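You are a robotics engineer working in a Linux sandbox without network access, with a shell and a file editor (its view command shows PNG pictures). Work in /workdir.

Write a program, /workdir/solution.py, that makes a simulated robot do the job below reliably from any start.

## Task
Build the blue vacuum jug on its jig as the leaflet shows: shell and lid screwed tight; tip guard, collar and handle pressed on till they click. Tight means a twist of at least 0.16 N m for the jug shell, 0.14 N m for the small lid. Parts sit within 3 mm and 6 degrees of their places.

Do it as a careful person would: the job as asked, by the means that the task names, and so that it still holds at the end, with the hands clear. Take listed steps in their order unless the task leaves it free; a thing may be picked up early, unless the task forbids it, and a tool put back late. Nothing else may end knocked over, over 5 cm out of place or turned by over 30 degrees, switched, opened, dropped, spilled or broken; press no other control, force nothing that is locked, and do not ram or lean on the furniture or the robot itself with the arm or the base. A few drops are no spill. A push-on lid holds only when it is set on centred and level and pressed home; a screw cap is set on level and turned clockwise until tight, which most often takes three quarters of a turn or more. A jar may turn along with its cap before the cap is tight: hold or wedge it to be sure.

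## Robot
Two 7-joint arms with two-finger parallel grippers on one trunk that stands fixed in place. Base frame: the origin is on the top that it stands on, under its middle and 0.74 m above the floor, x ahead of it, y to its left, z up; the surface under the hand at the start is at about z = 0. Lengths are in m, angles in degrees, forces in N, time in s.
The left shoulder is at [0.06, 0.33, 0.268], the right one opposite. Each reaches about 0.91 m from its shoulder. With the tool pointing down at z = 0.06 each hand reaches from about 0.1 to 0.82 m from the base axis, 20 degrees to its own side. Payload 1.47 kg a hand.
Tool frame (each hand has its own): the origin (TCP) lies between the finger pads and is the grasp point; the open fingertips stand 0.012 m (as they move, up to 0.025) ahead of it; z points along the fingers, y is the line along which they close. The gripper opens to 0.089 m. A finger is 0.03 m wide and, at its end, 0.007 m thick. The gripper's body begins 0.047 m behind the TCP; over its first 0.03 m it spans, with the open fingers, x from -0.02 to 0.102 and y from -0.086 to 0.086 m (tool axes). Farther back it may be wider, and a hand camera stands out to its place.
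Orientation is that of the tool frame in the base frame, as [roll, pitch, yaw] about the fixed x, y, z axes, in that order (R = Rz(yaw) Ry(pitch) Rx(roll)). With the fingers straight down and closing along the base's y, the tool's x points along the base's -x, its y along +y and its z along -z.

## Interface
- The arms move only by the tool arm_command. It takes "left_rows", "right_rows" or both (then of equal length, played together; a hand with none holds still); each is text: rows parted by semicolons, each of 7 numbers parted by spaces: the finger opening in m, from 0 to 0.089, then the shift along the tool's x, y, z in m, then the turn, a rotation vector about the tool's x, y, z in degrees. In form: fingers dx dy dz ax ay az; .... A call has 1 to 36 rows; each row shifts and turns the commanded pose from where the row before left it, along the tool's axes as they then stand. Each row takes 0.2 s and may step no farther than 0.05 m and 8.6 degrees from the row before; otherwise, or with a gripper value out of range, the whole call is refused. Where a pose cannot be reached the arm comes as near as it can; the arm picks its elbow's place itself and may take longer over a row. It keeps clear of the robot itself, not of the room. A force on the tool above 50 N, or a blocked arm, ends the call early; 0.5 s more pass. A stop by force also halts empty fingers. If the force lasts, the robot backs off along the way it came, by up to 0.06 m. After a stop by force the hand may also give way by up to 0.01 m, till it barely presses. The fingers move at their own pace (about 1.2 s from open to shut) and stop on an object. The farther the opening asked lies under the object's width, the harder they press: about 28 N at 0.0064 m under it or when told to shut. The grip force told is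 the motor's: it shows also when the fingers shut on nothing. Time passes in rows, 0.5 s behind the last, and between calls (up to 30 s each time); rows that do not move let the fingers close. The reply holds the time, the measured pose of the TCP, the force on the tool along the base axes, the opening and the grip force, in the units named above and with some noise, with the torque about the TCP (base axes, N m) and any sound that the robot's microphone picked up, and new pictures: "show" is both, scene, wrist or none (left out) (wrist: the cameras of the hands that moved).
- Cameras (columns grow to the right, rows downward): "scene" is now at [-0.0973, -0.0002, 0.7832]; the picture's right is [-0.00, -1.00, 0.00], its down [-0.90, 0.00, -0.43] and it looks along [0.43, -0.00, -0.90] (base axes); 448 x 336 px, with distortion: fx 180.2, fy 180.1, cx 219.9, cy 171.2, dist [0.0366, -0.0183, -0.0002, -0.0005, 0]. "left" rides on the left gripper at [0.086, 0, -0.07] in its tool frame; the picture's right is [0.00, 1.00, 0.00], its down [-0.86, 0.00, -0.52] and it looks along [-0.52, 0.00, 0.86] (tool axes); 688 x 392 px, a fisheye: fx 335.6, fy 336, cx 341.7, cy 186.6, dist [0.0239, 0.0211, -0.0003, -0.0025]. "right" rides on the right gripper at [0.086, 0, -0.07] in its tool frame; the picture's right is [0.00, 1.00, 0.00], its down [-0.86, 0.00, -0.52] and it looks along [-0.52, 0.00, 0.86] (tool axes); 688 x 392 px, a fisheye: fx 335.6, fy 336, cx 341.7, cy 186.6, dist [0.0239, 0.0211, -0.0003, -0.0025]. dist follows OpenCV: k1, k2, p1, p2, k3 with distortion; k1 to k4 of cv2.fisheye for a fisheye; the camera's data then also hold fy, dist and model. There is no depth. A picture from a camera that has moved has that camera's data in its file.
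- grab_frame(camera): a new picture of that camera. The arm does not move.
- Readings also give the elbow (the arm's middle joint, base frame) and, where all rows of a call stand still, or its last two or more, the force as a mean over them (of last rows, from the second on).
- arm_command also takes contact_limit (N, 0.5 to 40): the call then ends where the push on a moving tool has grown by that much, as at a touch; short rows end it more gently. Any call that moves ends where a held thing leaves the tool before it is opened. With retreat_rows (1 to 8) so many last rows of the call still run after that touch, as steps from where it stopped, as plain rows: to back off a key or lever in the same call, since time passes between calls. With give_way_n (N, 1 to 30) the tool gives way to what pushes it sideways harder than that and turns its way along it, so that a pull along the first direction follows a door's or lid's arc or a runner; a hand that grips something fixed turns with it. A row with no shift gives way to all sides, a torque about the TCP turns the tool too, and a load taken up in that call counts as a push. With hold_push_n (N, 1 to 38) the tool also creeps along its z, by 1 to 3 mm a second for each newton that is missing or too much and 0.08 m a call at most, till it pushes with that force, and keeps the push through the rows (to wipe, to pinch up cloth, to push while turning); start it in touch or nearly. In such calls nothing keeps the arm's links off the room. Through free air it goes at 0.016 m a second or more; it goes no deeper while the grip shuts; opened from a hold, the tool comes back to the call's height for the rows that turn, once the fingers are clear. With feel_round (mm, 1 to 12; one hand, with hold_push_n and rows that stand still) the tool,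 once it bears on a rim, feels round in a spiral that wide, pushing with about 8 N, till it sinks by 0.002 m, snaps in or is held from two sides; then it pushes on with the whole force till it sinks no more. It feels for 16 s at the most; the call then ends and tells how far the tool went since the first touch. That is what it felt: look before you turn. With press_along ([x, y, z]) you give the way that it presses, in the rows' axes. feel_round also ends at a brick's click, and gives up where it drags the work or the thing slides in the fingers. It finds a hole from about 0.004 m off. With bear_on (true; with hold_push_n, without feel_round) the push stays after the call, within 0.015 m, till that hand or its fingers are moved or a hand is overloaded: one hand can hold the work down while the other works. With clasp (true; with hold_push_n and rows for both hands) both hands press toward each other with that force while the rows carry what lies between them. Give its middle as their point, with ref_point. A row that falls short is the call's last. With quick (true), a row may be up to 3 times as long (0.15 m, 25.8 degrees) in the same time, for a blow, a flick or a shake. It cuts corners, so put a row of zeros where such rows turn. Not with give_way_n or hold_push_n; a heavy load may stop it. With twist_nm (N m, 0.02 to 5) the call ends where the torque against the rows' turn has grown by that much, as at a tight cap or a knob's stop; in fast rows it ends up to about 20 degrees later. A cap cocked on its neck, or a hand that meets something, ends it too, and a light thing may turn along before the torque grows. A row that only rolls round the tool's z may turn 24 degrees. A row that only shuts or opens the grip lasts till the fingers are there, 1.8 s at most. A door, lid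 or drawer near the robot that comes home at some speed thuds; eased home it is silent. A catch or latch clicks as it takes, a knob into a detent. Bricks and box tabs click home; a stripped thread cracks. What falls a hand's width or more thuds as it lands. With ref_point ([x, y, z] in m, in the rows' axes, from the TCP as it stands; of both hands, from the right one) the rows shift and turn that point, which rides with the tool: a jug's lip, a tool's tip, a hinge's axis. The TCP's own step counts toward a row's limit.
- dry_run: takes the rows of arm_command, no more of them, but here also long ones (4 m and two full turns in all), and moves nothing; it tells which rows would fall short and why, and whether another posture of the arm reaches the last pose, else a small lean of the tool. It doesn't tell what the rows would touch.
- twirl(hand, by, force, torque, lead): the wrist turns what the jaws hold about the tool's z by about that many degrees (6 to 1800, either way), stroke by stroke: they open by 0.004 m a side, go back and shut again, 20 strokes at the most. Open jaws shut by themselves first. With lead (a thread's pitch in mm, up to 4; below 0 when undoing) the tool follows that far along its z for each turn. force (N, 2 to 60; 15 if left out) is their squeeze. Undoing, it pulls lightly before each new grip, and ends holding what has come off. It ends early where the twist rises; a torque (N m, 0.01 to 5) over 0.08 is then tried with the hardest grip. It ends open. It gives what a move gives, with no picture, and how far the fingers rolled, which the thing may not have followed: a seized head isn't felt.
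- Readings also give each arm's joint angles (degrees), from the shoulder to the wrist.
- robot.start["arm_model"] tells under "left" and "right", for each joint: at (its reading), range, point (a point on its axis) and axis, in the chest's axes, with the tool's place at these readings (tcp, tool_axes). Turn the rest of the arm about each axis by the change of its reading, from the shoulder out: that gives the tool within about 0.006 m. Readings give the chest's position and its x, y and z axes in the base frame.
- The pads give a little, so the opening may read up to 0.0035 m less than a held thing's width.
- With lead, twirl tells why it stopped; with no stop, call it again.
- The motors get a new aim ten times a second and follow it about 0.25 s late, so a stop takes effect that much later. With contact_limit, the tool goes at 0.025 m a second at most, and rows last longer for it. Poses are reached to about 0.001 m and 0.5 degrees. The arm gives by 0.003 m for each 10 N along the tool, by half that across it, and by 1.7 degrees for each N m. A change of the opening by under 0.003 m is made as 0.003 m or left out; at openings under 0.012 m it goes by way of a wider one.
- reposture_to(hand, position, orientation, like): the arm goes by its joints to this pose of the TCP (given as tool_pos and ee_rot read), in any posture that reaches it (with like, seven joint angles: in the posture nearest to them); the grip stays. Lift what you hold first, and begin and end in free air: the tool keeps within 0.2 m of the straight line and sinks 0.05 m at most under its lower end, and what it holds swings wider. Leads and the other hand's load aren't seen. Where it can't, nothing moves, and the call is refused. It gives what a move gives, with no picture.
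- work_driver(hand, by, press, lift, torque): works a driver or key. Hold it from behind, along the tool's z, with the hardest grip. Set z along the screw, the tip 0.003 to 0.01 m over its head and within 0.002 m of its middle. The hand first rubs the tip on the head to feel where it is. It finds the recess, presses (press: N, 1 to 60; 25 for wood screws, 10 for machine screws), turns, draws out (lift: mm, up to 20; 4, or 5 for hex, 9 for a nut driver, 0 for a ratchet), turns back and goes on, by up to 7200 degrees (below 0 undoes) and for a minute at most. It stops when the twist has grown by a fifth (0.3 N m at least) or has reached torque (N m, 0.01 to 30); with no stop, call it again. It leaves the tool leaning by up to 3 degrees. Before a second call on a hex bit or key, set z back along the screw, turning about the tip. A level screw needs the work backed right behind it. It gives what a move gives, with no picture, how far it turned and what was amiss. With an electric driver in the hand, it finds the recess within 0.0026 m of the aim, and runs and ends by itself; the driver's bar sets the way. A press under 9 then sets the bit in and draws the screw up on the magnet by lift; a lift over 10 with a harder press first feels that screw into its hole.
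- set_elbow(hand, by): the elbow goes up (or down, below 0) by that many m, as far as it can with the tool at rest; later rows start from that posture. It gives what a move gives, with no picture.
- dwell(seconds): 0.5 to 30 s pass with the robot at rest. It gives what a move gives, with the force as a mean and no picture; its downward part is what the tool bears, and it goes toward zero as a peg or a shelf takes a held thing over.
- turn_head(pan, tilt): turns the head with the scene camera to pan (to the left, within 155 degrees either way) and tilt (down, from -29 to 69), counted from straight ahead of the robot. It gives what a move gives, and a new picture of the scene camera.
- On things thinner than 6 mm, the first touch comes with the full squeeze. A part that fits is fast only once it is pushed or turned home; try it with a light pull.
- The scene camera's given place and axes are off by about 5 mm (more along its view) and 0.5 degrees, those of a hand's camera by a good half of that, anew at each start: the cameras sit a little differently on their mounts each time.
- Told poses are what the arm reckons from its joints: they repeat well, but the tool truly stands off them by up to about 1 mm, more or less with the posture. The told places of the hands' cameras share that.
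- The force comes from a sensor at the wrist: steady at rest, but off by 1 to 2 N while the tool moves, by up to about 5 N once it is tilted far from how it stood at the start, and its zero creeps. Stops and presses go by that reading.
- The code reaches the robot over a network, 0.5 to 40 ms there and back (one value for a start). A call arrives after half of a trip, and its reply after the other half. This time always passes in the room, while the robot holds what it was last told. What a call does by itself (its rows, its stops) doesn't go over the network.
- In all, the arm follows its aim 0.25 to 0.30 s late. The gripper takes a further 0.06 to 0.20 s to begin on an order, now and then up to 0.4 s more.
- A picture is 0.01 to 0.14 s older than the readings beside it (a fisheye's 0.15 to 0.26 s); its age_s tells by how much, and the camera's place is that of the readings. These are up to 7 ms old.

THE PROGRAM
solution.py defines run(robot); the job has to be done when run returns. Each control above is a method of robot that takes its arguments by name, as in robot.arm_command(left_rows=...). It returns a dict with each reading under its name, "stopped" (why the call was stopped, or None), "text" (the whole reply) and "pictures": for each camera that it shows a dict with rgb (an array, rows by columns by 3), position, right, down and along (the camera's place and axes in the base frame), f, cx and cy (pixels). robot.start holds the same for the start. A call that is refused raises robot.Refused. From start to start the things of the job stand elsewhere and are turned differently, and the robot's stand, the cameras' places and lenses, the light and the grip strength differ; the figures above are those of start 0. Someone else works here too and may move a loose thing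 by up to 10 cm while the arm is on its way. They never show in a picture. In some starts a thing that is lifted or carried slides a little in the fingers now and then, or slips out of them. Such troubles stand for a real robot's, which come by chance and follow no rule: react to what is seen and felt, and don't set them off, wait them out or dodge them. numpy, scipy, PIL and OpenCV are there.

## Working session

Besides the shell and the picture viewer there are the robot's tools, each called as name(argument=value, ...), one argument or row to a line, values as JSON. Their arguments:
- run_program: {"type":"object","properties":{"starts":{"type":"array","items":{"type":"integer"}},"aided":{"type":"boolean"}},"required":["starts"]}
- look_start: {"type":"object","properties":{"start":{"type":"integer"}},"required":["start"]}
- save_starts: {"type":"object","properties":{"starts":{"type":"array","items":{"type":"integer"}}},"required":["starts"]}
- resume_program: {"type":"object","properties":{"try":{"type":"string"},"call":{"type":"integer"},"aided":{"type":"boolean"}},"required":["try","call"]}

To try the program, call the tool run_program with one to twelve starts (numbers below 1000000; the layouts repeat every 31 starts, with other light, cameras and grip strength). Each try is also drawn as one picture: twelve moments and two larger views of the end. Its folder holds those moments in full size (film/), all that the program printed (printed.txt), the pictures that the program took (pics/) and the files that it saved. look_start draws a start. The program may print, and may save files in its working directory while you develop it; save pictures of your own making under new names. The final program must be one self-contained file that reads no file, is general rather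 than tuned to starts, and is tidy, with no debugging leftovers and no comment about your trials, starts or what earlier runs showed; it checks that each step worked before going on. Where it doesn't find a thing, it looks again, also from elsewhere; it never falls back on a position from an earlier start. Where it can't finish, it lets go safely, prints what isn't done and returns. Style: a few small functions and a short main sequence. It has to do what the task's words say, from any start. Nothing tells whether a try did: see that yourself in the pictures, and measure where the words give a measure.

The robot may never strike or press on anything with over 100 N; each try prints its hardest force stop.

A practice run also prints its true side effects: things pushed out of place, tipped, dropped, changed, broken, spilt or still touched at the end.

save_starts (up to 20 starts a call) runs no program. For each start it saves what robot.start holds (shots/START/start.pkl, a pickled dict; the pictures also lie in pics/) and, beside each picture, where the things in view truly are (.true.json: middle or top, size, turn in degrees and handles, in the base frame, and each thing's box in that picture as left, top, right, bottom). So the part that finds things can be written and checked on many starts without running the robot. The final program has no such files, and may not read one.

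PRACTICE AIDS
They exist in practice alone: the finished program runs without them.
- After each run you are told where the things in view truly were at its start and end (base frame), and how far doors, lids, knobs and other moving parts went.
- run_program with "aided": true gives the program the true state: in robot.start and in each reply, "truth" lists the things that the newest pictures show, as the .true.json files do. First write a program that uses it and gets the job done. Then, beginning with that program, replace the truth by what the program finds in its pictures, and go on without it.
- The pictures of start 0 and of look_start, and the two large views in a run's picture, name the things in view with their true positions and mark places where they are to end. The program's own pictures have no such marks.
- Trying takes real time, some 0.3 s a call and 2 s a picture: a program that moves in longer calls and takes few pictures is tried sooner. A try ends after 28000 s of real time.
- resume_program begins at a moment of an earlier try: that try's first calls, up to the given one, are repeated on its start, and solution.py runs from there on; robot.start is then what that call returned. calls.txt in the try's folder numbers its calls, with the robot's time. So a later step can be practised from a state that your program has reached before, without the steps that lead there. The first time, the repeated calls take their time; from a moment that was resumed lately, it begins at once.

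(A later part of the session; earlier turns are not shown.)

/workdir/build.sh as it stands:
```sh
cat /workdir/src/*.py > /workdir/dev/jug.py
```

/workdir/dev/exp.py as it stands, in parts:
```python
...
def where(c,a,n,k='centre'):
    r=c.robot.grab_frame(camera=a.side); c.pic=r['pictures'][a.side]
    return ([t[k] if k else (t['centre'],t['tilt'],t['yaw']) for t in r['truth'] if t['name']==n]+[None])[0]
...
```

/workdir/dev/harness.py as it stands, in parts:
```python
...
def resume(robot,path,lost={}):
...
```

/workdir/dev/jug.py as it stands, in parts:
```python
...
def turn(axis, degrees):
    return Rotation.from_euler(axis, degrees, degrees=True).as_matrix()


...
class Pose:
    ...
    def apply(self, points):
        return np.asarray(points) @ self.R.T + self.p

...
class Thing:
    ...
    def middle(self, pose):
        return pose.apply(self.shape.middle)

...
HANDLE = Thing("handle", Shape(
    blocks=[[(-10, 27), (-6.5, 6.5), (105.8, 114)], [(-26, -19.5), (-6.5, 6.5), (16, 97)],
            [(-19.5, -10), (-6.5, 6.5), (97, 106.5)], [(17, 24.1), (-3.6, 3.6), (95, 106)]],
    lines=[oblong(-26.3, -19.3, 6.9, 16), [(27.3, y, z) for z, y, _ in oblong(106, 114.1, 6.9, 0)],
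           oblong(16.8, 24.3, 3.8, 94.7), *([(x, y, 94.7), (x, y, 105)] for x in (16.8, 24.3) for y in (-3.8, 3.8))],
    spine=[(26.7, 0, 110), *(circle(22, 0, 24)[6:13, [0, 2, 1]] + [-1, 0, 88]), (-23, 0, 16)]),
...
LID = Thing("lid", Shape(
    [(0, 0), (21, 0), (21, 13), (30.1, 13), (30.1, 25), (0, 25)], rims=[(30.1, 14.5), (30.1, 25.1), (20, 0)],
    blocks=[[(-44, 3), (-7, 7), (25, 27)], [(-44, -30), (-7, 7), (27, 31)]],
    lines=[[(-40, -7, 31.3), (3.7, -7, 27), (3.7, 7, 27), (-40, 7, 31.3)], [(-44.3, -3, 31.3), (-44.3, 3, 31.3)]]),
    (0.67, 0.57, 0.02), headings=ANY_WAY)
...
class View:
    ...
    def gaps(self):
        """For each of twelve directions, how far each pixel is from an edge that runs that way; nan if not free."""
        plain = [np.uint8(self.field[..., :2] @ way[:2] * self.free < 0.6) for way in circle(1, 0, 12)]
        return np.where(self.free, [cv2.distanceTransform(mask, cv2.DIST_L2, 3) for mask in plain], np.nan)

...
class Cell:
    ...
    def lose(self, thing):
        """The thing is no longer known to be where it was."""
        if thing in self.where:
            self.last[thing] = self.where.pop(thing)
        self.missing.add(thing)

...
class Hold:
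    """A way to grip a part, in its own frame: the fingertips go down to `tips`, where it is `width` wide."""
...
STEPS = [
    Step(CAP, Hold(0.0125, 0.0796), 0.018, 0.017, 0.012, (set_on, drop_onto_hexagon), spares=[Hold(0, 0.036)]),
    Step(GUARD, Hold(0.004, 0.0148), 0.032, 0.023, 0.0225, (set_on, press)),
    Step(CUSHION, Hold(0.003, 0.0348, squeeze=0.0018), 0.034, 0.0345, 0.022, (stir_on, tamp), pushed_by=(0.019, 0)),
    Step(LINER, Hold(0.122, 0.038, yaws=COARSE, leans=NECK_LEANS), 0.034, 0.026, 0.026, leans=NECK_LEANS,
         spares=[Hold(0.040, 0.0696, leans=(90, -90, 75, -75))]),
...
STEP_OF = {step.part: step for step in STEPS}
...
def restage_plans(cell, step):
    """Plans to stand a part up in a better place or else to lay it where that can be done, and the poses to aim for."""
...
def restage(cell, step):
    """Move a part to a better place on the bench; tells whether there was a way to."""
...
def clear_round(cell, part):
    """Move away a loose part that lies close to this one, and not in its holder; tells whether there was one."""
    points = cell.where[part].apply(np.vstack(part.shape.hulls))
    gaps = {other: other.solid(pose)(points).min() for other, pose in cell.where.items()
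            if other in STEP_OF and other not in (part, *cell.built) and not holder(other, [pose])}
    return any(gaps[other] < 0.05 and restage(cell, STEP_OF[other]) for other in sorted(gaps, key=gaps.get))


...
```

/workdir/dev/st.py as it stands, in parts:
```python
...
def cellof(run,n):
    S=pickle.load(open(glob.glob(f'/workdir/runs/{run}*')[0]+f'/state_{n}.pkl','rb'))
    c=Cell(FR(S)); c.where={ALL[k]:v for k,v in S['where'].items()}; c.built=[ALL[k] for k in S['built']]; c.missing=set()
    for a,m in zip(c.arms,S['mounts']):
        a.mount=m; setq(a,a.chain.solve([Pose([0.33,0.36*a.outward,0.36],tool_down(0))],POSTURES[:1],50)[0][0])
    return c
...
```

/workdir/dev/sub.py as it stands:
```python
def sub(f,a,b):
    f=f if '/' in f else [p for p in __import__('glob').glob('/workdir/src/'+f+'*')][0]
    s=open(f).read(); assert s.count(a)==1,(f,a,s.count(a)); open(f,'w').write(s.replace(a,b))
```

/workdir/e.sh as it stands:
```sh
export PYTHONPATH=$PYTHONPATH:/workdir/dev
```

View /tmp/a.png

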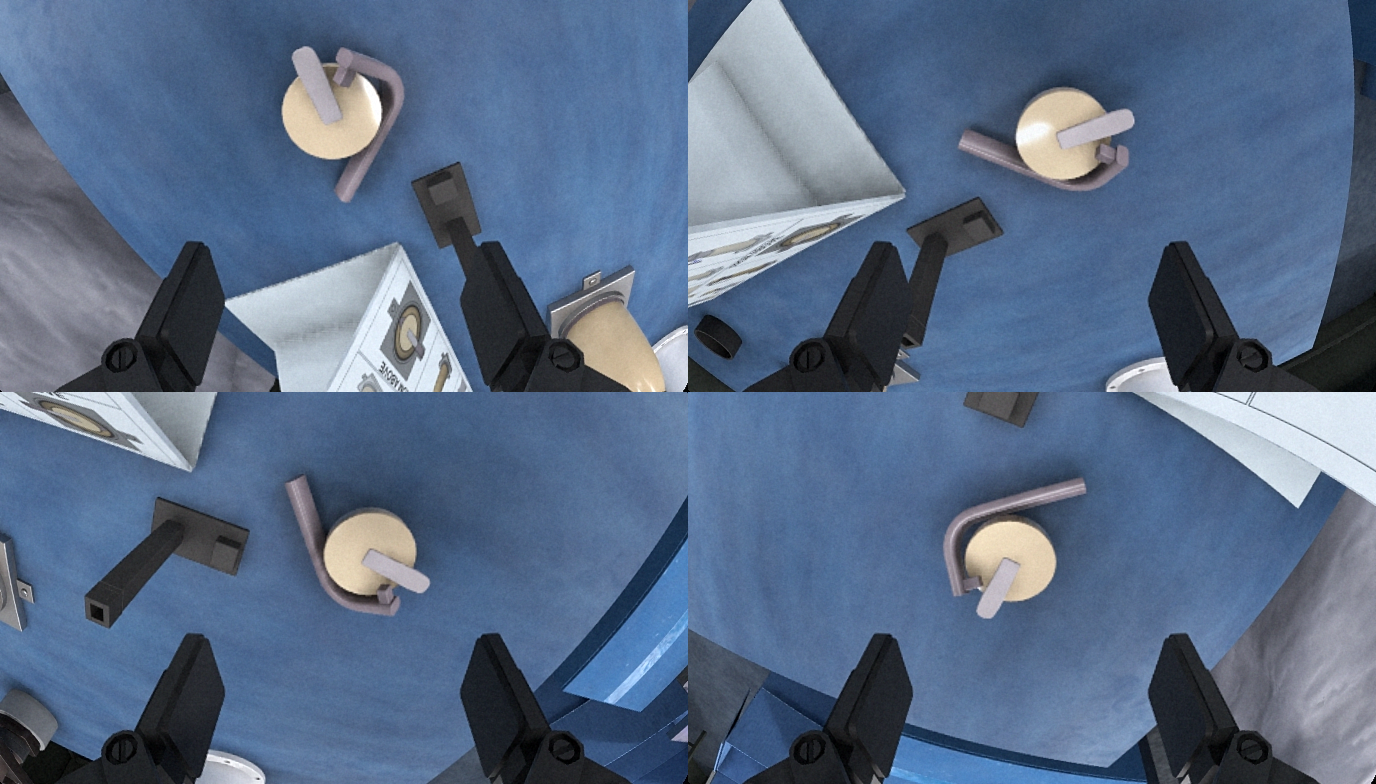

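```bash
cd /workdir && . ./e.sh && cd dev && cat > t59.py <<'E'
from st import *
import jug,time
c=cellof('087_start388',518)
c.where[HANDLE]=Pose([0.5081,-0.3063,0.0204],turn('z',-51.9)@turn('x',90)@turn('z',37))
print(HANDLE.middle(c.where[HANDLE]), c.where[HANDLE].apply([-0.023,0,0.02]), c.where[HANDLE].apply([0.02,0,0.1]))
S=STEP_OF[HANDLE]
print('handle',len(restage_plans(c,S)[0]))
pl,spots=restage_plans(c,STEP_OF[LID]); print('lid',len(pl),spots[0].p)
for h in (Hold(0.020, 0.0149, along=-0.023, yaws=(0, 180)),Hold(0.020, 0.008, squeeze=0.008, along=-0.023, yaws=(90, 270)),Hold(0.020, 0.012, squeeze=0.01, along=-0.023, yaws=range(0,360,30))):
    old=S.spares; S.spares=[*old,h]; t=time.time()
    pl,spots=restage_plans(c,S); print(h,len(pl),len(spots),spots and spots[0].tilt,time.time()-t)
    S.spares=old
E
python t59.py; sed -n '/^class Hold/,/^def stir_on/p' ../src/6_steps.py | sed -n '52,110p'
```

```text
[ 0.4632 -0.3415  0.0204] [ 0.481  -0.3042  0.0066] [ 0.4393 -0.3806  0.0324]
handle 0
lid 5 [0.3  0.43 0.  ]
Hold(tips=0.02, width=0.0149, squeeze=0.007, along=-0.023, aside=0.0, yaws=(0, 180), leans=(0, 20, -20, 35, -35, -50)) 0 0 [] 0.21895337104797363
Hold(tips=0.02, width=0.008, squeeze=0.008, along=-0.023, aside=0.0, yaws=(90, 270), leans=(0, 20, -20, 35, -35, -50)) 0 0 [] 0.21120238304138184
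Hold(tips=0.02, width=0.012, squeeze=0.01, along=-0.023, aside=0.0, yaws=range(0, 360, 30), leans=(0, 20, -20, 35, -35, -50)) 0 0 [] 0.8625140190124512
            for edge, depth in PAD_SPOTS if (pose.R @ R)[2, 2] < -0.45 and abs((pose.R @ R)[2, 1]) < 0.4 else ():
                tool = Pose(point + R @ [edge, 0, depth - finger_reach(self.width)], R)
                if (self.headroom(pose @ tool) > 0 and gap(hand, pose @ tool, solids) > 0.002
                        and gap(shut, tool, [part.shape.distance]) > 0):
                    rest = self.landing(part, tool)
                    awkward = (360 - (pose @ tool).tilt - (rest @ tool).tilt) / 30 + abs(edge) / 0.005
                    fall = part.middle(rest)[2] - part.shape.depth(rest.R)
                    yield Load(part, self, tool.inverse(), rest.tilt / 4 + fall / 0.004 + awkward, rest)


def lower(arm, pose, depth):
    """Lower the load gently, to `depth` under that pose at most; returns how far above the pose it came to bear."""
    height = math.inf
    while 0.003 < arm.load_pose.p[2] - pose.p[2] < height - 0.001 or height == math.inf:
        height = arm.load_pose.p[2] - pose.p[2]
        arm.rise(-height - depth, step=0.003, contact_limit=4)
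    arm.check_grip()
    return arm.load_pose.p[2] - pose.p[2]


def rub_in(arm, pose, depth):
    """Lower a load that has too little play to drop in by itself. Where it bears, it is led round in small circles
    under a light push, for as long as that makes it sink."""
    height, before = lower(arm, pose, depth), math.inf
    while 0.003 < height < before - MM:
        arm.follow([arm.aimed.shifted(aside) for aside in [*np.tile(circle(MM, 0, 6), (2, 1)), 0]], hold_push_n=2.5)
        arm.ease()
        height, before = lower(arm, pose, depth), height
    return height


def lower_in(arm, pose, depth, entered=0.0045):
    """Lower the load to that pose; where it bears higher than `entered` above it, lift it and try a little aside."""
    above, heights = arm.aimed, []
    attempt, spacing = (rub_in, 2 * MM) if arm.load.part in (HANDLE, STRAINER) else (lower, MM)
    asides = sorted(square(2 * spacing, spacing), key=norm)
    for aside in asides[:5] + asides[:21]:
        if heights:
            arm.rise(above.p[2] - arm.aimed.p[2])
            arm.move(above.shifted(aside))
        heights.append(attempt(arm, pose, depth))
        if heights[-1] < max(entered, max(heights) - 0.005):
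            return heights[-1]
    raise Trouble(f"it stays {min(heights) / MM:.0f} mm too high")


def set_on(arm, step, seat):
    lower_in(arm, step.first_touch(seat), step.touch - step.home + MM)


def feed_in(arm, step, seat):
    """The strainer's foot would hook under the gasket and lift the jug, so once it is through it is not drawn back."""
    arm.cell.engaged = step.part
    lower_in(arm, step.first_touch(seat), step.touch - step.home + MM, entered=step.caught - step.touch)


def stir_on(arm, step, seat):
```

```bash
cd /workdir && grep -l "drawing the" runs/0{63,69,73,77,82,84,85,86,87}_*/printed.txt | while read f; do echo $f; grep -B1 -m1 "drawing the" $f | cut -c1-120; done; grep -n -B12 -A12 "passed its limit" runs/087_start389/log.txt | cut -c1-200 | head -60
```

```text
runs/082_start333/printed.txt
handle: the left hand did not get there (stopped (left hand): the held thing left the tool; the commanded pose is now th
drawing the handle into the open
runs/082_start337/printed.txt
shell: the right hand did not get there (stopped (right hand): the held thing left the tool; the commanded pose is now t
drawing the shell into the open
runs/082_start341/printed.txt
shell: the left hand did not get there (stopped in row 4 (left hand): the held thing left the tool; the commanded pose i
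drawing the shell into the open
runs/085_start356/printed.txt
collar: the left hand did not get there (stopped (left hand): the held thing left the tool; the commanded pose is now th
drawing the collar into the open
runs/087_start388/printed.txt
handle: the right hand did not get there (stopped in row 4 (right hand): the held thing left the tool; the commanded pos
drawing the handle into the open
393-320  900s    . arm l 36  566.0 [0.2786, 0.1597, 0.0548] [-179.9, 0.1, -40.2] q7 -2.6 F [-0.2, 0.8, -0.1] M [-0.09, -0.14, 0.0] w 0.036 8.3 
394-321  902s    . arm l 3 {'contact_limit': 4} 567.2 [0.2787, 0.1597, 0.0493] [180.0, 0.1, -40.2] q7 -2.7 F [-1.2, 1.5, 3.0] M [-0.09, -0.06, -0.01] w 0.036 8.1 
395-321  902s lower -0.0
396-322  904s    . arm l 2  568.6 [0.2785, 0.1598, 0.0484] [180.0, 0.1, -40.2] q7 -2.7 F [-0.5, -0.1, 0.3] M [-0.01, -0.08, 0.0] w 0.0432 0.0 
397-323  906s    . arm l 5  570.1 [0.2792, 0.1596, 0.0748] [180.0, 0.1, -40.2] q7 -2.8 F [-1.1, 0.2, -0.1] M [-0.04, -0.17, 0.0] w 0.0432 0.2 
398-324  907s    . arm l 2  571.5 [0.2792, 0.1596, 0.0747] [180.0, 0.1, -40.2] q7 -2.8 F [-1.2, 0.1, 0.0] M [-0.04, -0.2, 0.0] w 0.0184 0.0 
399-325  907s    . arm l 1  572.3 [0.2788, 0.1605, 0.0727] [180.0, 0.1, -40.1] q7 -2.9 F [-0.6, 0.4, -0.1] M [-0.07, -0.11, 0.0] w 0.0184 0.0 
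400-326  909s    . arm l 4 {'contact_limit': 4} 573.9 [0.2791, 0.1601, 0.0587] [180.0, 0.1, -40.2] q7 -2.9 F [-0.7, 0.0, 0.1] M [-0.03, -0.13, 0.0] w 0.0184 0.1 ["stopped in row 4 (left hand): the for
401-327  911s    . arm l 1  574.7 [0.2793, 0.1602, 0.0586] [180.0, 0.0, -40.2] q7 -3.0 F [-1.9, -0.9, 4.9] M [0.0, -0.09, -0.01] w 0.0184 0.3 
402-328  915s    . arm l 1  575.5 [0.2792, 0.1601, 0.0586] [180.0, 0.0, -40.2] q7 -2.9 F [-0.6, 1.5, 7.5] M [0.01, -0.05, -0.04] w 0.0184 0.2 
403-329  918s    . arm l 1  576.2 [0.2792, 0.1602, 0.0586] [-180.0, -0.1, -40.2] q7 -3.0 F [-1.1, -0.2, 9.0] M [0.02, -0.05, -0.02] w 0.0184 0.1 
404-330  920s    . arm l 1  577.0 [0.2792, 0.1602, 0.0586] [-180.0, -0.1, -40.2] q7 -3.0 F [-2.3, 0.4, 11.7] M [0.06, -0.04, -0.01] w 0.0184 0.5 
405:331  925s    . arm l 3  578.6 [0.279, 0.1603, 0.0588] [180.0, 0.1, -40.2] q7 -2.9 F [-0.6, -0.1, 0.0] M [-0.01, -0.1, 0.0] w 0.0184 0.1 ['stopped in row 3 (left hand): the force on the tool passed
406-332  926s    . dwe l 1 {'seconds': 0.5} 579.7 [0.2791, 0.1602, 0.059] [180.0, 0.1, -40.2] q7 -2.9 F [-0.6, -0.1, 0.1] M [-0.02, -0.1, 0.0] w 0.0184 0.0 
407:332  926s PRINT cushion: the left hand did not get there (stopped in row 3 (left hand): the force on the tool passed its limit at 50 N (the readings are from after the stop); the commanded pose is
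408-333  927s    . arm l 3  580.9 [0.2785, 0.1604, 0.0705] [180.0, 0.0, -40.2] q7 -3.0 F [-0.5, 0.2, 0.3] M [-0.07, -0.09, 0.0] w 0.0184 0.0 
409-334  928s    . arm l 3  582.1 [0.2787, 0.1603, 0.1168] [-179.9, -0.1, -40.2] q7 -3.1 F [-0.7, 0.2, -0.1] M [-0.05, -0.13, 0.0] w 0.0184 0.0 
410-335  929s    . rep l 1  583.3 [0.3483, 0.2474, 0.2355] [179.8, -0.3, -20.3] q7 -4.9 F [-0.4, 0.0, 0.1] M [-0.03, -0.09, 0.0] w 0.0184 0.1 
411-336  930s    . rep l 1  584.5 [0.33, 0.3606, 0.36] [179.8, -0.2, 0.2] q7 -6.3 F [-0.7, 0.1, 0.0] M [-0.02, -0.11, -0.01] w 0.0184 0.0 
412-337  931s    . rep l 1  586.6 [0.3461, 0.2552, 0.2575] [173.0, -4.7, -78.0] q7 -70.3 F [-0.4, 0.6, -0.1] M [-0.11, -0.08, 0.02] w 0.0184 0.1 
413-338  933s    . rep l 1  588.6 [0.2969, 0.1697, 0.1573] [179.8, -15.0, -152.7] q7 -134.1 F [-0.7, 0.3, 0.4] M [-0.05, -0.13, 0.02] w 0.0184 0.0 
414-339  934s    . arm l 2  590.5 [0.297, 0.1698, 0.1574] [179.8, -15.0, -152.6] q7 -134.1 F [-0.8, 0.3, 0.3] M [-0.05, -0.13, 0.02] w 0.0887 0.2 
415-340  936s    . arm l 1 {'show': 'wrist'} 591.3 [0.297, 0.1698, 0.1574] [179.8, -15.0, -152.6] q7 -134.1 F [-0.8, 0.2, 0.5] M [-0.03, -0.15, 0.02] w 0.0887 0.0 
416-341  937s    . rep l 1  593.2 [0.2933, 0.1577, 0.1559] [174.0, -4.4, -107.3] q7 -78.9 F [-0.7, 0.6, 0.1] M [-0.11, -0.13, 0.02] w 0.0887 0.1 
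417-342  939s    . rep l 1  595.1 [0.2889, 0.1416, 0.1574] [-179.8, 0.0, -62.6] q7 -23.5 F [-0.6, 0.3, 0.2] M [-0.08, -0.12, 0.0] w 0.0887 0.0 
418-343  940s    . arm l 1 {'show': 'wrist'} 595.8 [0.2885, 0.1414, 0.1569] [-179.9, 0.0, -62.7] q7 -23.5 F [-0.3, 0.5, -0.1] M [-0.09, -0.06, 0.0] w 0.0887 0.1 
419-344  941s    . rep l 1  597.6 [0.2996, 0.1555, 0.1569] [-180.0, 0.0, -12.5] q7 23.0 F [-0.7, 0.2, 0.3] M [-0.06, -0.12, -0.01] w 0.0887 0.0 
```

```bash
cd /workdir && . ./e.sh && cd dev && python - <<'E'
from sub import sub
sub('7','''    """Move away a loose part that lies close to this one, and not in its holder; tells whether there was one."""
''','''    """Move away a loose part that lies close to this one, which may shift with it; tells whether there was one."""
''')
sub('7','''    return any(gaps[other] < 0.05 and restage(cell, STEP_OF[other]) for other in sorted(gaps, key=gaps.get))
''','''    moved = any(gaps[other] < 0.04 and restage(cell, STEP_OF[other]) for other in sorted(gaps, key=gaps.get))
    if moved:
        cell.lose(part)
    return moved
''')
E
cd .. && sh build.sh; cat dev/inject.py dev/w_inj.py; sed -n 1,125p dev/harness.py | cut -c1-200
```

```text
"""full build in which parts are let go on purpose, to try the recovery"""
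import sys; sys.path.insert(0,'/workdir/dev')
import harness
from harness import *
import jug
PLAN={}; RNG=[None]; LIMIT[0]=40
def drop(arm,moving):
    c=arm.cell; rng=RNG[0]; part=arm.load.part; ph=PLAN.pop(part)
    room=arm.room(arm.joints[None],c.solids())[0]; k=moving*float(room>0.035)
    v=k*turn('z',rng.uniform(0,360))@[rng.uniform(.003,.009),0,0.004]; w=k*rng.uniform(-4.5,4.5,3)
    poses=[nudged(arm.aimed,np.append(v*i,w*i)) for i in range(1,5)]
    steps=[a.inverse()@b for a,b in zip([arm.aimed,*poses],poses)]; op=min(OPEN,arm.load.hold.width+0.016)
    rows=[(arm.opening if i<1 else op,*s.p,*Rotation.from_matrix(s.R).as_rotvec(degrees=True)) for i,s in enumerate(steps)]
    harness.call(c,'arm_command',**{arm.side+'_rows':'; '.join(' '.join(f'{x:.6f}' for x in r) for r in rows)})
    harness.call(c,'dwell',seconds=2); arm.aimed=arm.pose; arm.opening=op
    log('DROP',part.name,ph,arm.load_pose.p.round(3),round(room,3))
    raise Trouble(f'injected {ph}')
_lift=jug.lift
def lift(c,arm):
    _lift(c,arm)
    if PLAN.get(arm.load.part)=='lift': drop(arm,1)
jug.lift=lift
_bo=jug.bring_over
def bo(c,arm,step):
    r=_bo(c,arm,step)
    if PLAN.get(step.part) in('hover','travel'): drop(arm,0)
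    return r
jug.bring_over=bo
def call(c,name,**kw):
    r=harness.call(c,name,**kw)
    if name=='reposture_to':
        arm=c.arms[kw['hand']=='right']
        if arm.load and PLAN.get(arm.load.part)=='travel' and not r['stopped'] and (arm.load_pose.p[2]>0.1 or RNG[0].random()<.4): arm.aimed=arm.pose; drop(arm,1)
    return r
Cell.call=call
_inst=jug.install; BENCH_MODE=[False]
def install(c,step):
    if not BENCH_MODE[0]:
        try: TROUBLES.clear(); return _inst(c,step)
        except (Trouble,SystemError) as e: log('FAILED',step.part.name,e); print('FAILED',step.part.name); raise Trouble('dev')
jug.install=install
def setup(robot,parts,phases):
    rng=RNG[0]=np.random.default_rng(int(robot.start['pictures']['scene']['rgb'].astype(int).sum()))
    for p in parts: PLAN[ALL[p]]=phases[rng.integers(len(phases))]
def go(robot,parts,phases,state=None):
    setup(robot,parts,phases); log('PLAN',{k.name:v for k,v in PLAN.items()})
    harness.resume(robot,state) if state else harness.go(robot)
import sys; sys.path.insert(0,'/workdir/dev')
import numpy as np, inject
def run(robot):
    rng=np.random.default_rng(int(robot.start['pictures']['left']['rgb'].astype(int).sum()))
    names=['base cap','tip guard','cushion','liner','gasket','shell','trim ring','collar','handle','strainer','lid']
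    inject.go(robot,list(rng.choice(names,3,replace=False)),['lift','travel','hover','travel'])
"""dev wrapper: logs calls, keeps pictures and states"""
import sys,os,pickle,time,traceback,functools
sys.path.insert(0,'/workdir/dev')
import jug
from jug import *
np.set_printoptions(precision=4,suppress=True,linewidth=200)
HAND=['left']; T0=time.time(); N=[0]; PICS=[]; TRUTH={}
NM={CAP:'small base cap',GUARD:'tip guard',CUSHION:'rubber cushion',LINER:'glass liner',GASKET:'neck gasket',SHELL:'jug shell',RING:'trim ring',COLLAR:'spout collar',STRAINER:'short strainer',LID:'sma
ALL={t.name:t for t in [*SEARCH_ORDER,HANDLE]}
def log(*a): print(f'{N[0]:3d} {time.time()-T0:4.0f}s',*a,file=open('log.txt','a'))
TROUBLES=[]; LIMIT=[8]
def _print(*a):
    log('PRINT',*a); print(*a)
    if 'moving' not in a[0] and 'giving' not in a[0] and ':' in a[0]: TROUBLES.append(a[0])
    if 'not found' in a[0] or TROUBLES.count(a[0])>=3 or len(TROUBLES)>LIMIT[0]: raise SystemError('dev abort')
jug.print=_print
def fmt(p): return 'None' if p is None else f'{(p.p*1000).round(1)} t{p.tilt:.1f} y{p.yaw:.1f}'
def vs(th,p):
    t=TRUTH.get(NM.get(th))
    if t is None or p is None: return ''
    c=np.array(t['centre']); m=th.middle(p)
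    if th is HANDLE: m=p.apply([0,0,0.0645])
    return f"| err {((m-c)*1000).round(1)} truth t{t['tilt']} y{t['yaw']}"
_call=Cell.call
def call(s,name,**kw):
    try: r=_call(s,name,**kw)
    except s.robot.Refused as e: log('   REFUSED',name,kw.get('position'),np.round(kw.get('like',0)),e); raise
    N[0]+=1
    h=HAND[0]=kw.get('hand') or ('left' if 'left_rows' in kw else 'right' if 'right_rows' in kw else HAND[0])
    extra=[l for l in r['text'].split('\n') if not l.startswith(('t:','left','right','chest','head','stops so'))]
    rows=kw.get(h+'_rows','')
    log('   .',name[:3],h[0],rows.count(';')+1,{k:v for k,v in kw.items() if not k.endswith('rows') and k not in('like','position','orientation','hand')} or '',r.get('t'),r.get(h+'_tool_pos'),r.get(h+
    if r.get('pictures'):
        TRUTH.clear(); TRUTH.update({t['name']:t for t in r.get('truth') or []})
        p=dict(r['pictures'][h]); p['rgb']=cv2.imencode('.png',p['rgb'])[1]; a=s.arms[h=='right']
        os.makedirs('looks',exist_ok=True)
        pickle.dump(dict(pic=p,truth=dict(TRUTH),side=h,width=a.width,tool=a.pose,mount=a.mount,where={k.name:v for k,v in s.where.items()},load=a.load and (a.load.part.name,a.load.pose,a.load.sightin
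    return r
Cell.call=call
SHARES=[]
_ag=View.agreement
def ag(s,*a,**k):
    r=_ag(s,*a,**k); SHARES.append(round(float(r),2)); return r
View.agreement=ag
def wrap_(owner,name,after):
    f=getattr(owner,name)
    @functools.wraps(f)
    def g(*a,**k):
        SHARES.clear(); t=time.time()
        try: r=f(*a,**k)
        except Trouble as e: log(name,'TROUBLE',e,SHARES[-4:]); raise
        log(name,after(r,*a,**k)); return r
    setattr(owner,name,g)
wrap_(jug,'find',lambda r,th,v,h=():f'{th.name} n={len(v)} {fmt(r)} {[(round(float(d[0]),2),round(float(d[1]),2)) for d in jug.DEBUG]}' if hasattr(jug,'DEBUG') else f'{th.name} n={len(v)} {fmt(r)}')
wrap_(jug,'calibrate',lambda r,v,j:f'n={len(v)} {fmt(r[0])} jig {fmt(r[1])} {SHARES[-4:]}')
wrap_(jug,'close_look',lambda r,c,a,p,*x:f'{p.name} {SHARES} {fmt(c.where.get(p))} {vs(p,c.where.get(p))}')
_rl=jug.refit_load
def rl(arm,view):
    b=arm.load.pose; SHARES.clear()
    try: return _rl(arm,view)
    finally:
        pt=arm.load.part; log('refit',pt.name,SHARES,'moved',((pt.middle(arm.load.pose)-pt.middle(b))*1000).round(1),Rotation.from_matrix(arm.load.pose.R@b.R.T).as_rotvec(degrees=True).round(1),vs(pt,
jug.refit_load=rl
wrap_(jug,'line_up',lambda r,c,a,s,seat:f'{SHARES[-1:]} {fmt(r)} shift {((r.p-seat.p)*1000).round(1)}')
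wrap_(jug,'watch_handle',lambda r,c,a:f'{SHARES} {fmt(a.load_pose)} {vs(HANDLE,a.load_pose)}')
wrap_(jug,'lower',lambda r,a,*x,**k:f'{r*1000:.1f}')
_fit=jug.fit_all; LAST=[None]
def fit(*a,**k): LAST[0]=_fit(*a,**k); return LAST[0]
jug.fit_all=fit
RATED=[]
_rt=jug.rating
def rt(*a): r=_rt(*a); RATED.append(round(float(r),2)); return r
jug.rating=rt
def scanned(r,c,th,m,h,hints):
    x=sorted(RATED)[::-1][:4]; RATED.clear(); return f'{th.name} at {m.round(2)} h{h[0]} {x} {fmt(r[1])} {vs(th,r[1])}'
wrap_(Cell,'scan',scanned)
wrap_(Cell,'recover',lambda r,c,th,*a:f'{th.name} {fmt(c.where[th])}')
wrap_(jug,'inspect',lambda r,c,a,s,seat:f'{s.part.name} {r} {SHARES} {fmt(seat.inverse()@LAST[0])} {vs(s.part,LAST[0])}')
wrap_(jug,'restage',lambda r,c,s:f'{s.part.name} {r} {fmt(c.where.get(s.part))}')
_take=jug.take
def take(c,ch):
    a,l,q=ch[0]; log('take',l.part.name,a.side,'lean',round(180-l.pose.tilt),'rest',round(l.rest.tilt),round(l.rest.p[2]*1000),'cost',round(l.cost,1),q.round()); return _take(c,ch)
jug.take=take
def state(c): return dict(where={k.name:v for k,v in c.where.items()},built=[t.name for t in c.built],mounts=[a.mount for a in c.arms],n=N[0],model=c.robot.start['arm_model'],chest=c.robot.start['ches
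_install=jug.install
def install(c,step):
    log('=== STEP',step.part.name); pickle.dump(state(c),open(f'state_{N[0]}.pkl','wb'))
    return _install(c,step)
jug.install=install
class RB:
    def __init__(s,robot,S): s._r=robot; s.start={**robot.start,'arm_model':S['model'],'chest position':S['chest']}
    def __getattr__(s,n): return getattr(s._r,n)
def resume(robot,path,lost={}):
    S=pickle.load(open(path,'rb')); N[0]=S['n']
    def ready(c):
        c.where={ALL[k]:v for k,v in S['where'].items()}; c.built=[ALL[k] for k in S['built']]; c.missing=set()
        for a,m in zip(c.arms,S['mounts']): a.mount=m; a.opening=a.width
        for k,p in lost.items(): c.where[ALL[k]]=Pose(p); c.lose(ALL[k])
    Cell.get_ready=ready; inst=jug.install
    jug.install=lambda c,s: None if s.part in c.built else inst(c,s)
    go(RB(robot,S))
def go(robot):
    try: jug.run(robot)
    except Exception as e: log(traceback.format_exc()); print('EXC',repr(e)[:200])
    log('END')
```

```bash
cd /workdir && cat > solution.py <<'E'
import sys; sys.path.insert(0,'/workdir/dev')
import harness
def run(robot): harness.resume(robot,'/workdir/runs/087_start388/state_518.pkl',lost={'handle':[0.43,-0.3,0.0]})
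E
sed -n '530,548p' runs/087_start388/calls.txt | cut -c1-140
```

```text
530 842.1 s arm_command
531 842.8 s arm_command
532 843.6 s arm_command
533 844.8 s arm_command
534 844.8 s dry_run
535 845.9 s arm_command
536 847.1 s arm_command
537 847.8 s arm_command
538 850.7 s reposture_to
539 852.3 s reposture_to
540 854.0 s reposture_to
541 857.0 s arm_command
542 858.9 s reposture_to
543 860.7 s reposture_to
544 860.7 s dry_run
545 861.5 s arm_command
546 862.5 s arm_command
547 865.1 s arm_command
548 865.9 s arm_command
```

resume_program(
  try="087_start388",
  call=540,
  aided=true,
)

```text
start 388: the program ran to its end; ended at 1190 s after 228 calls; force stops 0; side effects: none; picture: runs/088_start388/film.png
truly, at the start (base frame, m): small base cap middle [0.123, 0.197, 0.01], turned -125.0 degrees; rubber cushion middle [0.544, 0.259, 0.006], turned 118.0 degrees; glass liner middle [0.45, 0.437, 0.068], turned -162.0 degrees; neck gasket middle [0.22, 0.474, 0.006], turned 101.0 degrees; trim ring middle [0.334, -0.127, 0.002], turned 5.0 degrees; short strainer middle [0.1, -0.028, 0.021], turned 119.0 degrees; tip guard middle [0.325, 0.311, 0.006], turned -3.0 degrees; jug shell middle [0.412, 0.122, 0.042], turned -31.0 degrees; spout collar middle [0.245, -0.308, 0.018], turned -81.0 degrees; jug handle middle [0.415, -0.251, 0.064], turned 90.0 degrees; small lid middle [0.453, -0.368, 0.016], turned 89.0 degrees; leaflet middle [0.561, -0.024, 0.133], turned -90.0 degrees
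truly, at the end (base frame, m): small base cap middle [0.28, 0.01, 0.022], turned -154.0 degrees; trim ring middle [0.279, 0.01, 0.146], turned 34.0 degrees; short strainer middle [0.281, 0.01, 0.15], turned 87.0 degrees; jug shell middle [0.28, 0.01, 0.092], turned -146.0 degrees; spout collar middle [0.28, 0.011, 0.167], turned -90.0 degrees; jug handle middle [0.28, 0.068, 0.132], turned -90.0 degrees; small lid middle [0.28, 0.017, 0.188], turned -91.0 degrees
handle: the right hand did not get there (stopped in row 4 (right hand): the held thing left the tool; the commanded pose is now the measured one)
the jug is built
```

```bash
cd /workdir && . ./e.sh && cd dev && cat > t59.py <<'E'
from st import *
import jug,time
c=cellof('087_start388',518)
c.where[HANDLE]=Pose([0.5081,-0.3063,0.0204],turn('z',-51.9)@turn('x',90)@turn('z',37))
jug.restage=lambda cell,step:(print('restage',step.part.name),bool(jug.restage_plans(cell,step)[0]))[1]
print(jug.clear_round(c,HANDLE),[t.name for t in c.missing],c.last[HANDLE].p)
c=cellof('087_start388',94)
for s in STEPS: print(s.part.name,jug.clear_round(c,s.part) if s.part in c.where else None)
E
python t59.py; cd ..; awk 'length>120' dev/jug.py; cat src/1_geometry.py | sed -n 1,40p; python -m pyflakes dev/jug.py 2>&1 | head
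```

```text
restage lid
True ['handle'] [ 0.5081 -0.3063  0.0204]
base cap False
tip guard False
cushion False
liner False
gasket False
shell False
trim ring False
collar False
handle False
strainer False
lid False
import contextlib
import itertools
import math
import warnings
from dataclasses import dataclass, field, replace
from functools import cached_property

import cv2
import numpy as np
from scipy.interpolate import PchipInterpolator
from scipy.sparse.csgraph import dijkstra
from scipy.spatial.transform import Rotation

warnings.filterwarnings("ignore", "Gimbal lock")

MM = 0.001
UP = np.array([0.0, 0.0, 1.0])
OPEN = 0.089
BENCH = np.array([(-0.04, 0.68), (-0.72, 0.84)])


class Trouble(Exception):
    """A step did not work out; the message says what was seen or felt."""


# ---------------------------------------------------------------- geometry

def turn(axis, degrees):
    return Rotation.from_euler(axis, degrees, degrees=True).as_matrix()


def tool_down(yaw, lean=0.0):
    """Fingers down, camera toward `yaw`; with `lean` the fingers point away from the camera's side."""
    return turn("z", yaw) @ turn("y", lean) @ np.diag([1.0, -1.0, -1.0])


def heading(vector):
    return math.degrees(math.atan2(vector[1], vector[0]))
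python3.13: No module named pyflakes
```

```bash
cd /workdir && sed -n '40,$p' src/1_geometry.py
```

```text
def wrap(degrees):
    return (degrees + 180.0) % 360.0 - 180.0


def norm(vectors):
    vectors = np.asarray(vectors, float)
    return np.sqrt(np.einsum("...i,...i", vectors, vectors))


@dataclass
class Pose:
    p: np.ndarray = (0, 0, 0)
    R: np.ndarray = field(default_factory=lambda: np.eye(3))

    def __post_init__(self):
        self.p = np.array(self.p, float)

    def __matmul__(self, other):
        return Pose(self.p + self.R @ other.p, self.R @ other.R)

    def inverse(self):
        return Pose(-self.R.T @ self.p, self.R.T)

    def apply(self, points):
        return np.asarray(points) @ self.R.T + self.p

    def shifted(self, by):
        return Pose(self.p + by, self.R)

    def backed(self, by):
        return self.shifted(-by * self.R[:, 2])

    def spun(self, degrees, about):
        """Turned about the vertical through the point `about`."""
        spin = turn("z", degrees)
        return Pose(about + spin @ (self.p - about), spin @ self.R)

    @property
    def yaw(self):
        return heading(self.R[:, 0])

    @property
    def angle(self):
        return math.degrees(Rotation.from_matrix(self.R).magnitude())

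    @property
    def tilt(self):
        return math.degrees(math.acos(np.clip(self.R[2, 2], -1, 1)))


def cylinder(pose, radius, low, high):
    """Distance function of a cylinder along the z axis of `pose`."""
    def distance(points):
        local = (points - pose.p) @ pose.R
        side = np.hypot(local[..., 0], local[..., 1]) - radius
        end = np.maximum(low - local[..., 2], local[..., 2] - high)
        return np.where((side > 0) & (end > 0), np.hypot(side, end), np.maximum(side, end))
    return distance


def polyhedron(pose, faces):
    """Distance function of the solid behind faces given as (normal x, y, z, offset)."""
    faces = np.array(faces, float)
    return lambda points: ((points - pose.p) @ pose.R @ faces[:, :3].T - faces[:, 3]).max(-1)


def nudged(pose, by):
    """The pose shifted (m) and turned (degrees) about its own origin, along and about the outer axes."""
    return Pose(pose.p + by[:3], Rotation.from_rotvec(by[3:], degrees=True).as_matrix() @ pose.R)


def circle(radius, height, count):
    angles = np.arange(count) * 2 * math.pi / count
    return np.column_stack([radius * np.cos(angles), radius * np.sin(angles), np.full(count, height)])


def globe(count):
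    """Directions spread evenly over the sphere."""
    heights, angles = np.linspace(-1, 1, 2 * count + 1)[1::2], 2.4 * np.arange(count)
    return np.column_stack([np.sqrt(1 - heights ** 2) * trig(angles) for trig in (np.cos, np.sin)] + [heights])


class Shape:
    """A body turned from a section of (radius, height) corners, with blocks added, and the edges that it shows:
    round rims (radius, height), lines through points, and the outline of a flat bar along a `spine`. All are in mm."""

    CELL, MARGIN, SIDES = 0.25 * MM, 0.09, globe(200)
    BAR = np.array([[4.25], [7.55]]) * MM

    def __init__(self, section=(), rims=(), blocks=(), lines=(), spine=()):
        self.section = np.array(section, float).reshape(-1, 2) * MM
        self.blocks = np.array(blocks, float).reshape(-1, 3, 2) * MM
        self.marks, self.spine = self.dotted(lines), self.dotted([spine])
        self.marks += [(p * MM, np.cross(UP, p) / r) for r, z in rims for p in circle(r, z, int(12 + 2 * r))]
        self.hulls = [np.array(list(itertools.product(*block))) for block in self.blocks]
        self.hulls += [np.array([p for p, _ in self.marks])] if self.marks else []
        self.radius = max([*self.section[:, 0], *norm(np.vstack(self.hulls)[:, :2])])
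        self.height = np.vstack(self.hulls)[:, 2].max()
        self.middle = self.height / 2 * UP
        if len(self.section):
            self.hulls.append(np.vstack([circle(r, z, 24) for r, z in self.section]))
            cells = np.round((self.section + [0, self.MARGIN]) / self.CELL).astype(np.int32)
            solid = cv2.fillPoly(np.zeros((cells.max(0) + int(self.MARGIN / self.CELL))[::-1], np.uint8), [cells], 1)
            outer, inner = (cv2.distanceTransform(m, cv2.DIST_L2, cv2.DIST_MASK_PRECISE) for m in (1 - solid, solid))
            self.table = (outer - inner) * self.CELL

    @staticmethod
    def steps(a, b):
        count = int(np.clip(norm(b - a) / 0.0025, 1, 30))
        return (np.arange(count) + 0.5) / count

    def dotted(self, lines):
        strokes = [(np.array(a) * MM, np.array(b) * MM) for line in lines for a, b in zip(line, line[1:])]
        return [(a + t * (b - a), (b - a) / norm(b - a)) for a, b in strokes for t in self.steps(a, b)]

    def distance(self, points):
        """Signed distance of points given in the body's own frame."""
        least = np.full(points.shape[:-1], np.inf)
        if len(self.section):
            cell = np.stack([points[..., 2] + self.MARGIN, norm(points[..., :2])], -1) / self.CELL
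            inside = np.clip(cell + 0.5, 0, np.array(self.table.shape) - 1).astype(int)
            least = self.table[inside[..., 0], inside[..., 1]] + np.maximum(0, norm(cell - inside) - 1) * self.CELL
        for block in self.blocks:
            beyond = np.maximum(block[:, 0] - points, points - block[:, 1])
            least = np.minimum(least, norm(np.maximum(beyond, 0)) + np.minimum(beyond.max(-1), 0))
        return least

    def at(self, pose):
        return lambda points: self.distance((points - pose.p) @ pose.R)

    def edges(self, eye):
        """Points and directions of the edges and of the outline as seen from `eye` (own frame)."""
        found = list(self.marks)
        for point, along in self.spine:
            axes = self.BAR * [np.cross(along, [0, 1, 0]), [0, 1, 0]]
            out = np.cbrt(axes @ np.cross(along, eye - point))
            found += [(point + sign * out @ axes / (out ** 4).sum() ** 0.25, along) for sign in (-1, 1)]
        for (r, z), side in zip(self.section, np.roll(self.section, -1, 0) - self.section):
            for t in self.steps(0, side) if side[1] > 0.3 * norm(side) and r > 0 else []:
                radius, height = r + t * side[0], z + t * side[1]
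                cosine = (radius + side[0] / side[1] * (eye[2] - height)) / max(norm(eye[:2]), 1e-6)
                for sign in (-1, 1) if abs(cosine) < 1 else ():
                    angle = math.atan2(eye[1], eye[0]) + sign * math.acos(cosine)
                    out = np.array([math.cos(angle), math.sin(angle), 0])
                    found.append((radius * out + height * UP, (side[0] * out + side[1] * UP) / norm(side)))
        return np.array(found).transpose(1, 0, 2)

    @cached_property
    def aspects(self):
        """For each of the SIDES, some of the edge points seen from it (about the middle) with their directions,
        and how many such points there are in all."""
        picks, counts = [], []
        for side in self.SIDES:
            eye = self.middle + 0.25 * side
            points, directions = self.edges(eye)
            shown = np.flatnonzero(~hidden(points, eye, [self.distance]))
            pick = shown[np.linspace(0, len(shown) - 1, 48).astype(int)]
            picks.append([points[pick] - self.middle, directions[pick]])
            counts.append(len(shown))
        return np.float32(picks), np.array(counts)

    def depth(self, turns):
        """How far the body reaches down from its middle, for each of the orientations."""
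        return -(turns[..., 2, :] @ (np.vstack(self.hulls) - self.middle).T).min(-1)


def hidden(points, eye, solids):
    """Which points have one of the solids between them and the eye."""
    blocked, lengths = np.zeros(len(points), bool), norm(eye - points)
    for solid in solids:
        rays, along = np.arange(len(points)), np.full(len(points), 1.2 * MM)
        while len(rays):
            gaps = solid(points[rays] + (eye - points[rays]) * (along / lengths[rays])[:, None])
            blocked[rays[gaps < -0.5 * MM]] = True
            along = along + np.maximum(gaps, 0.3 * MM + 0.02 * along)
            going = ~blocked[rays] & (along < lengths[rays] - 0.02)
            rays, along = rays[going], along[going]
    return blocked
```

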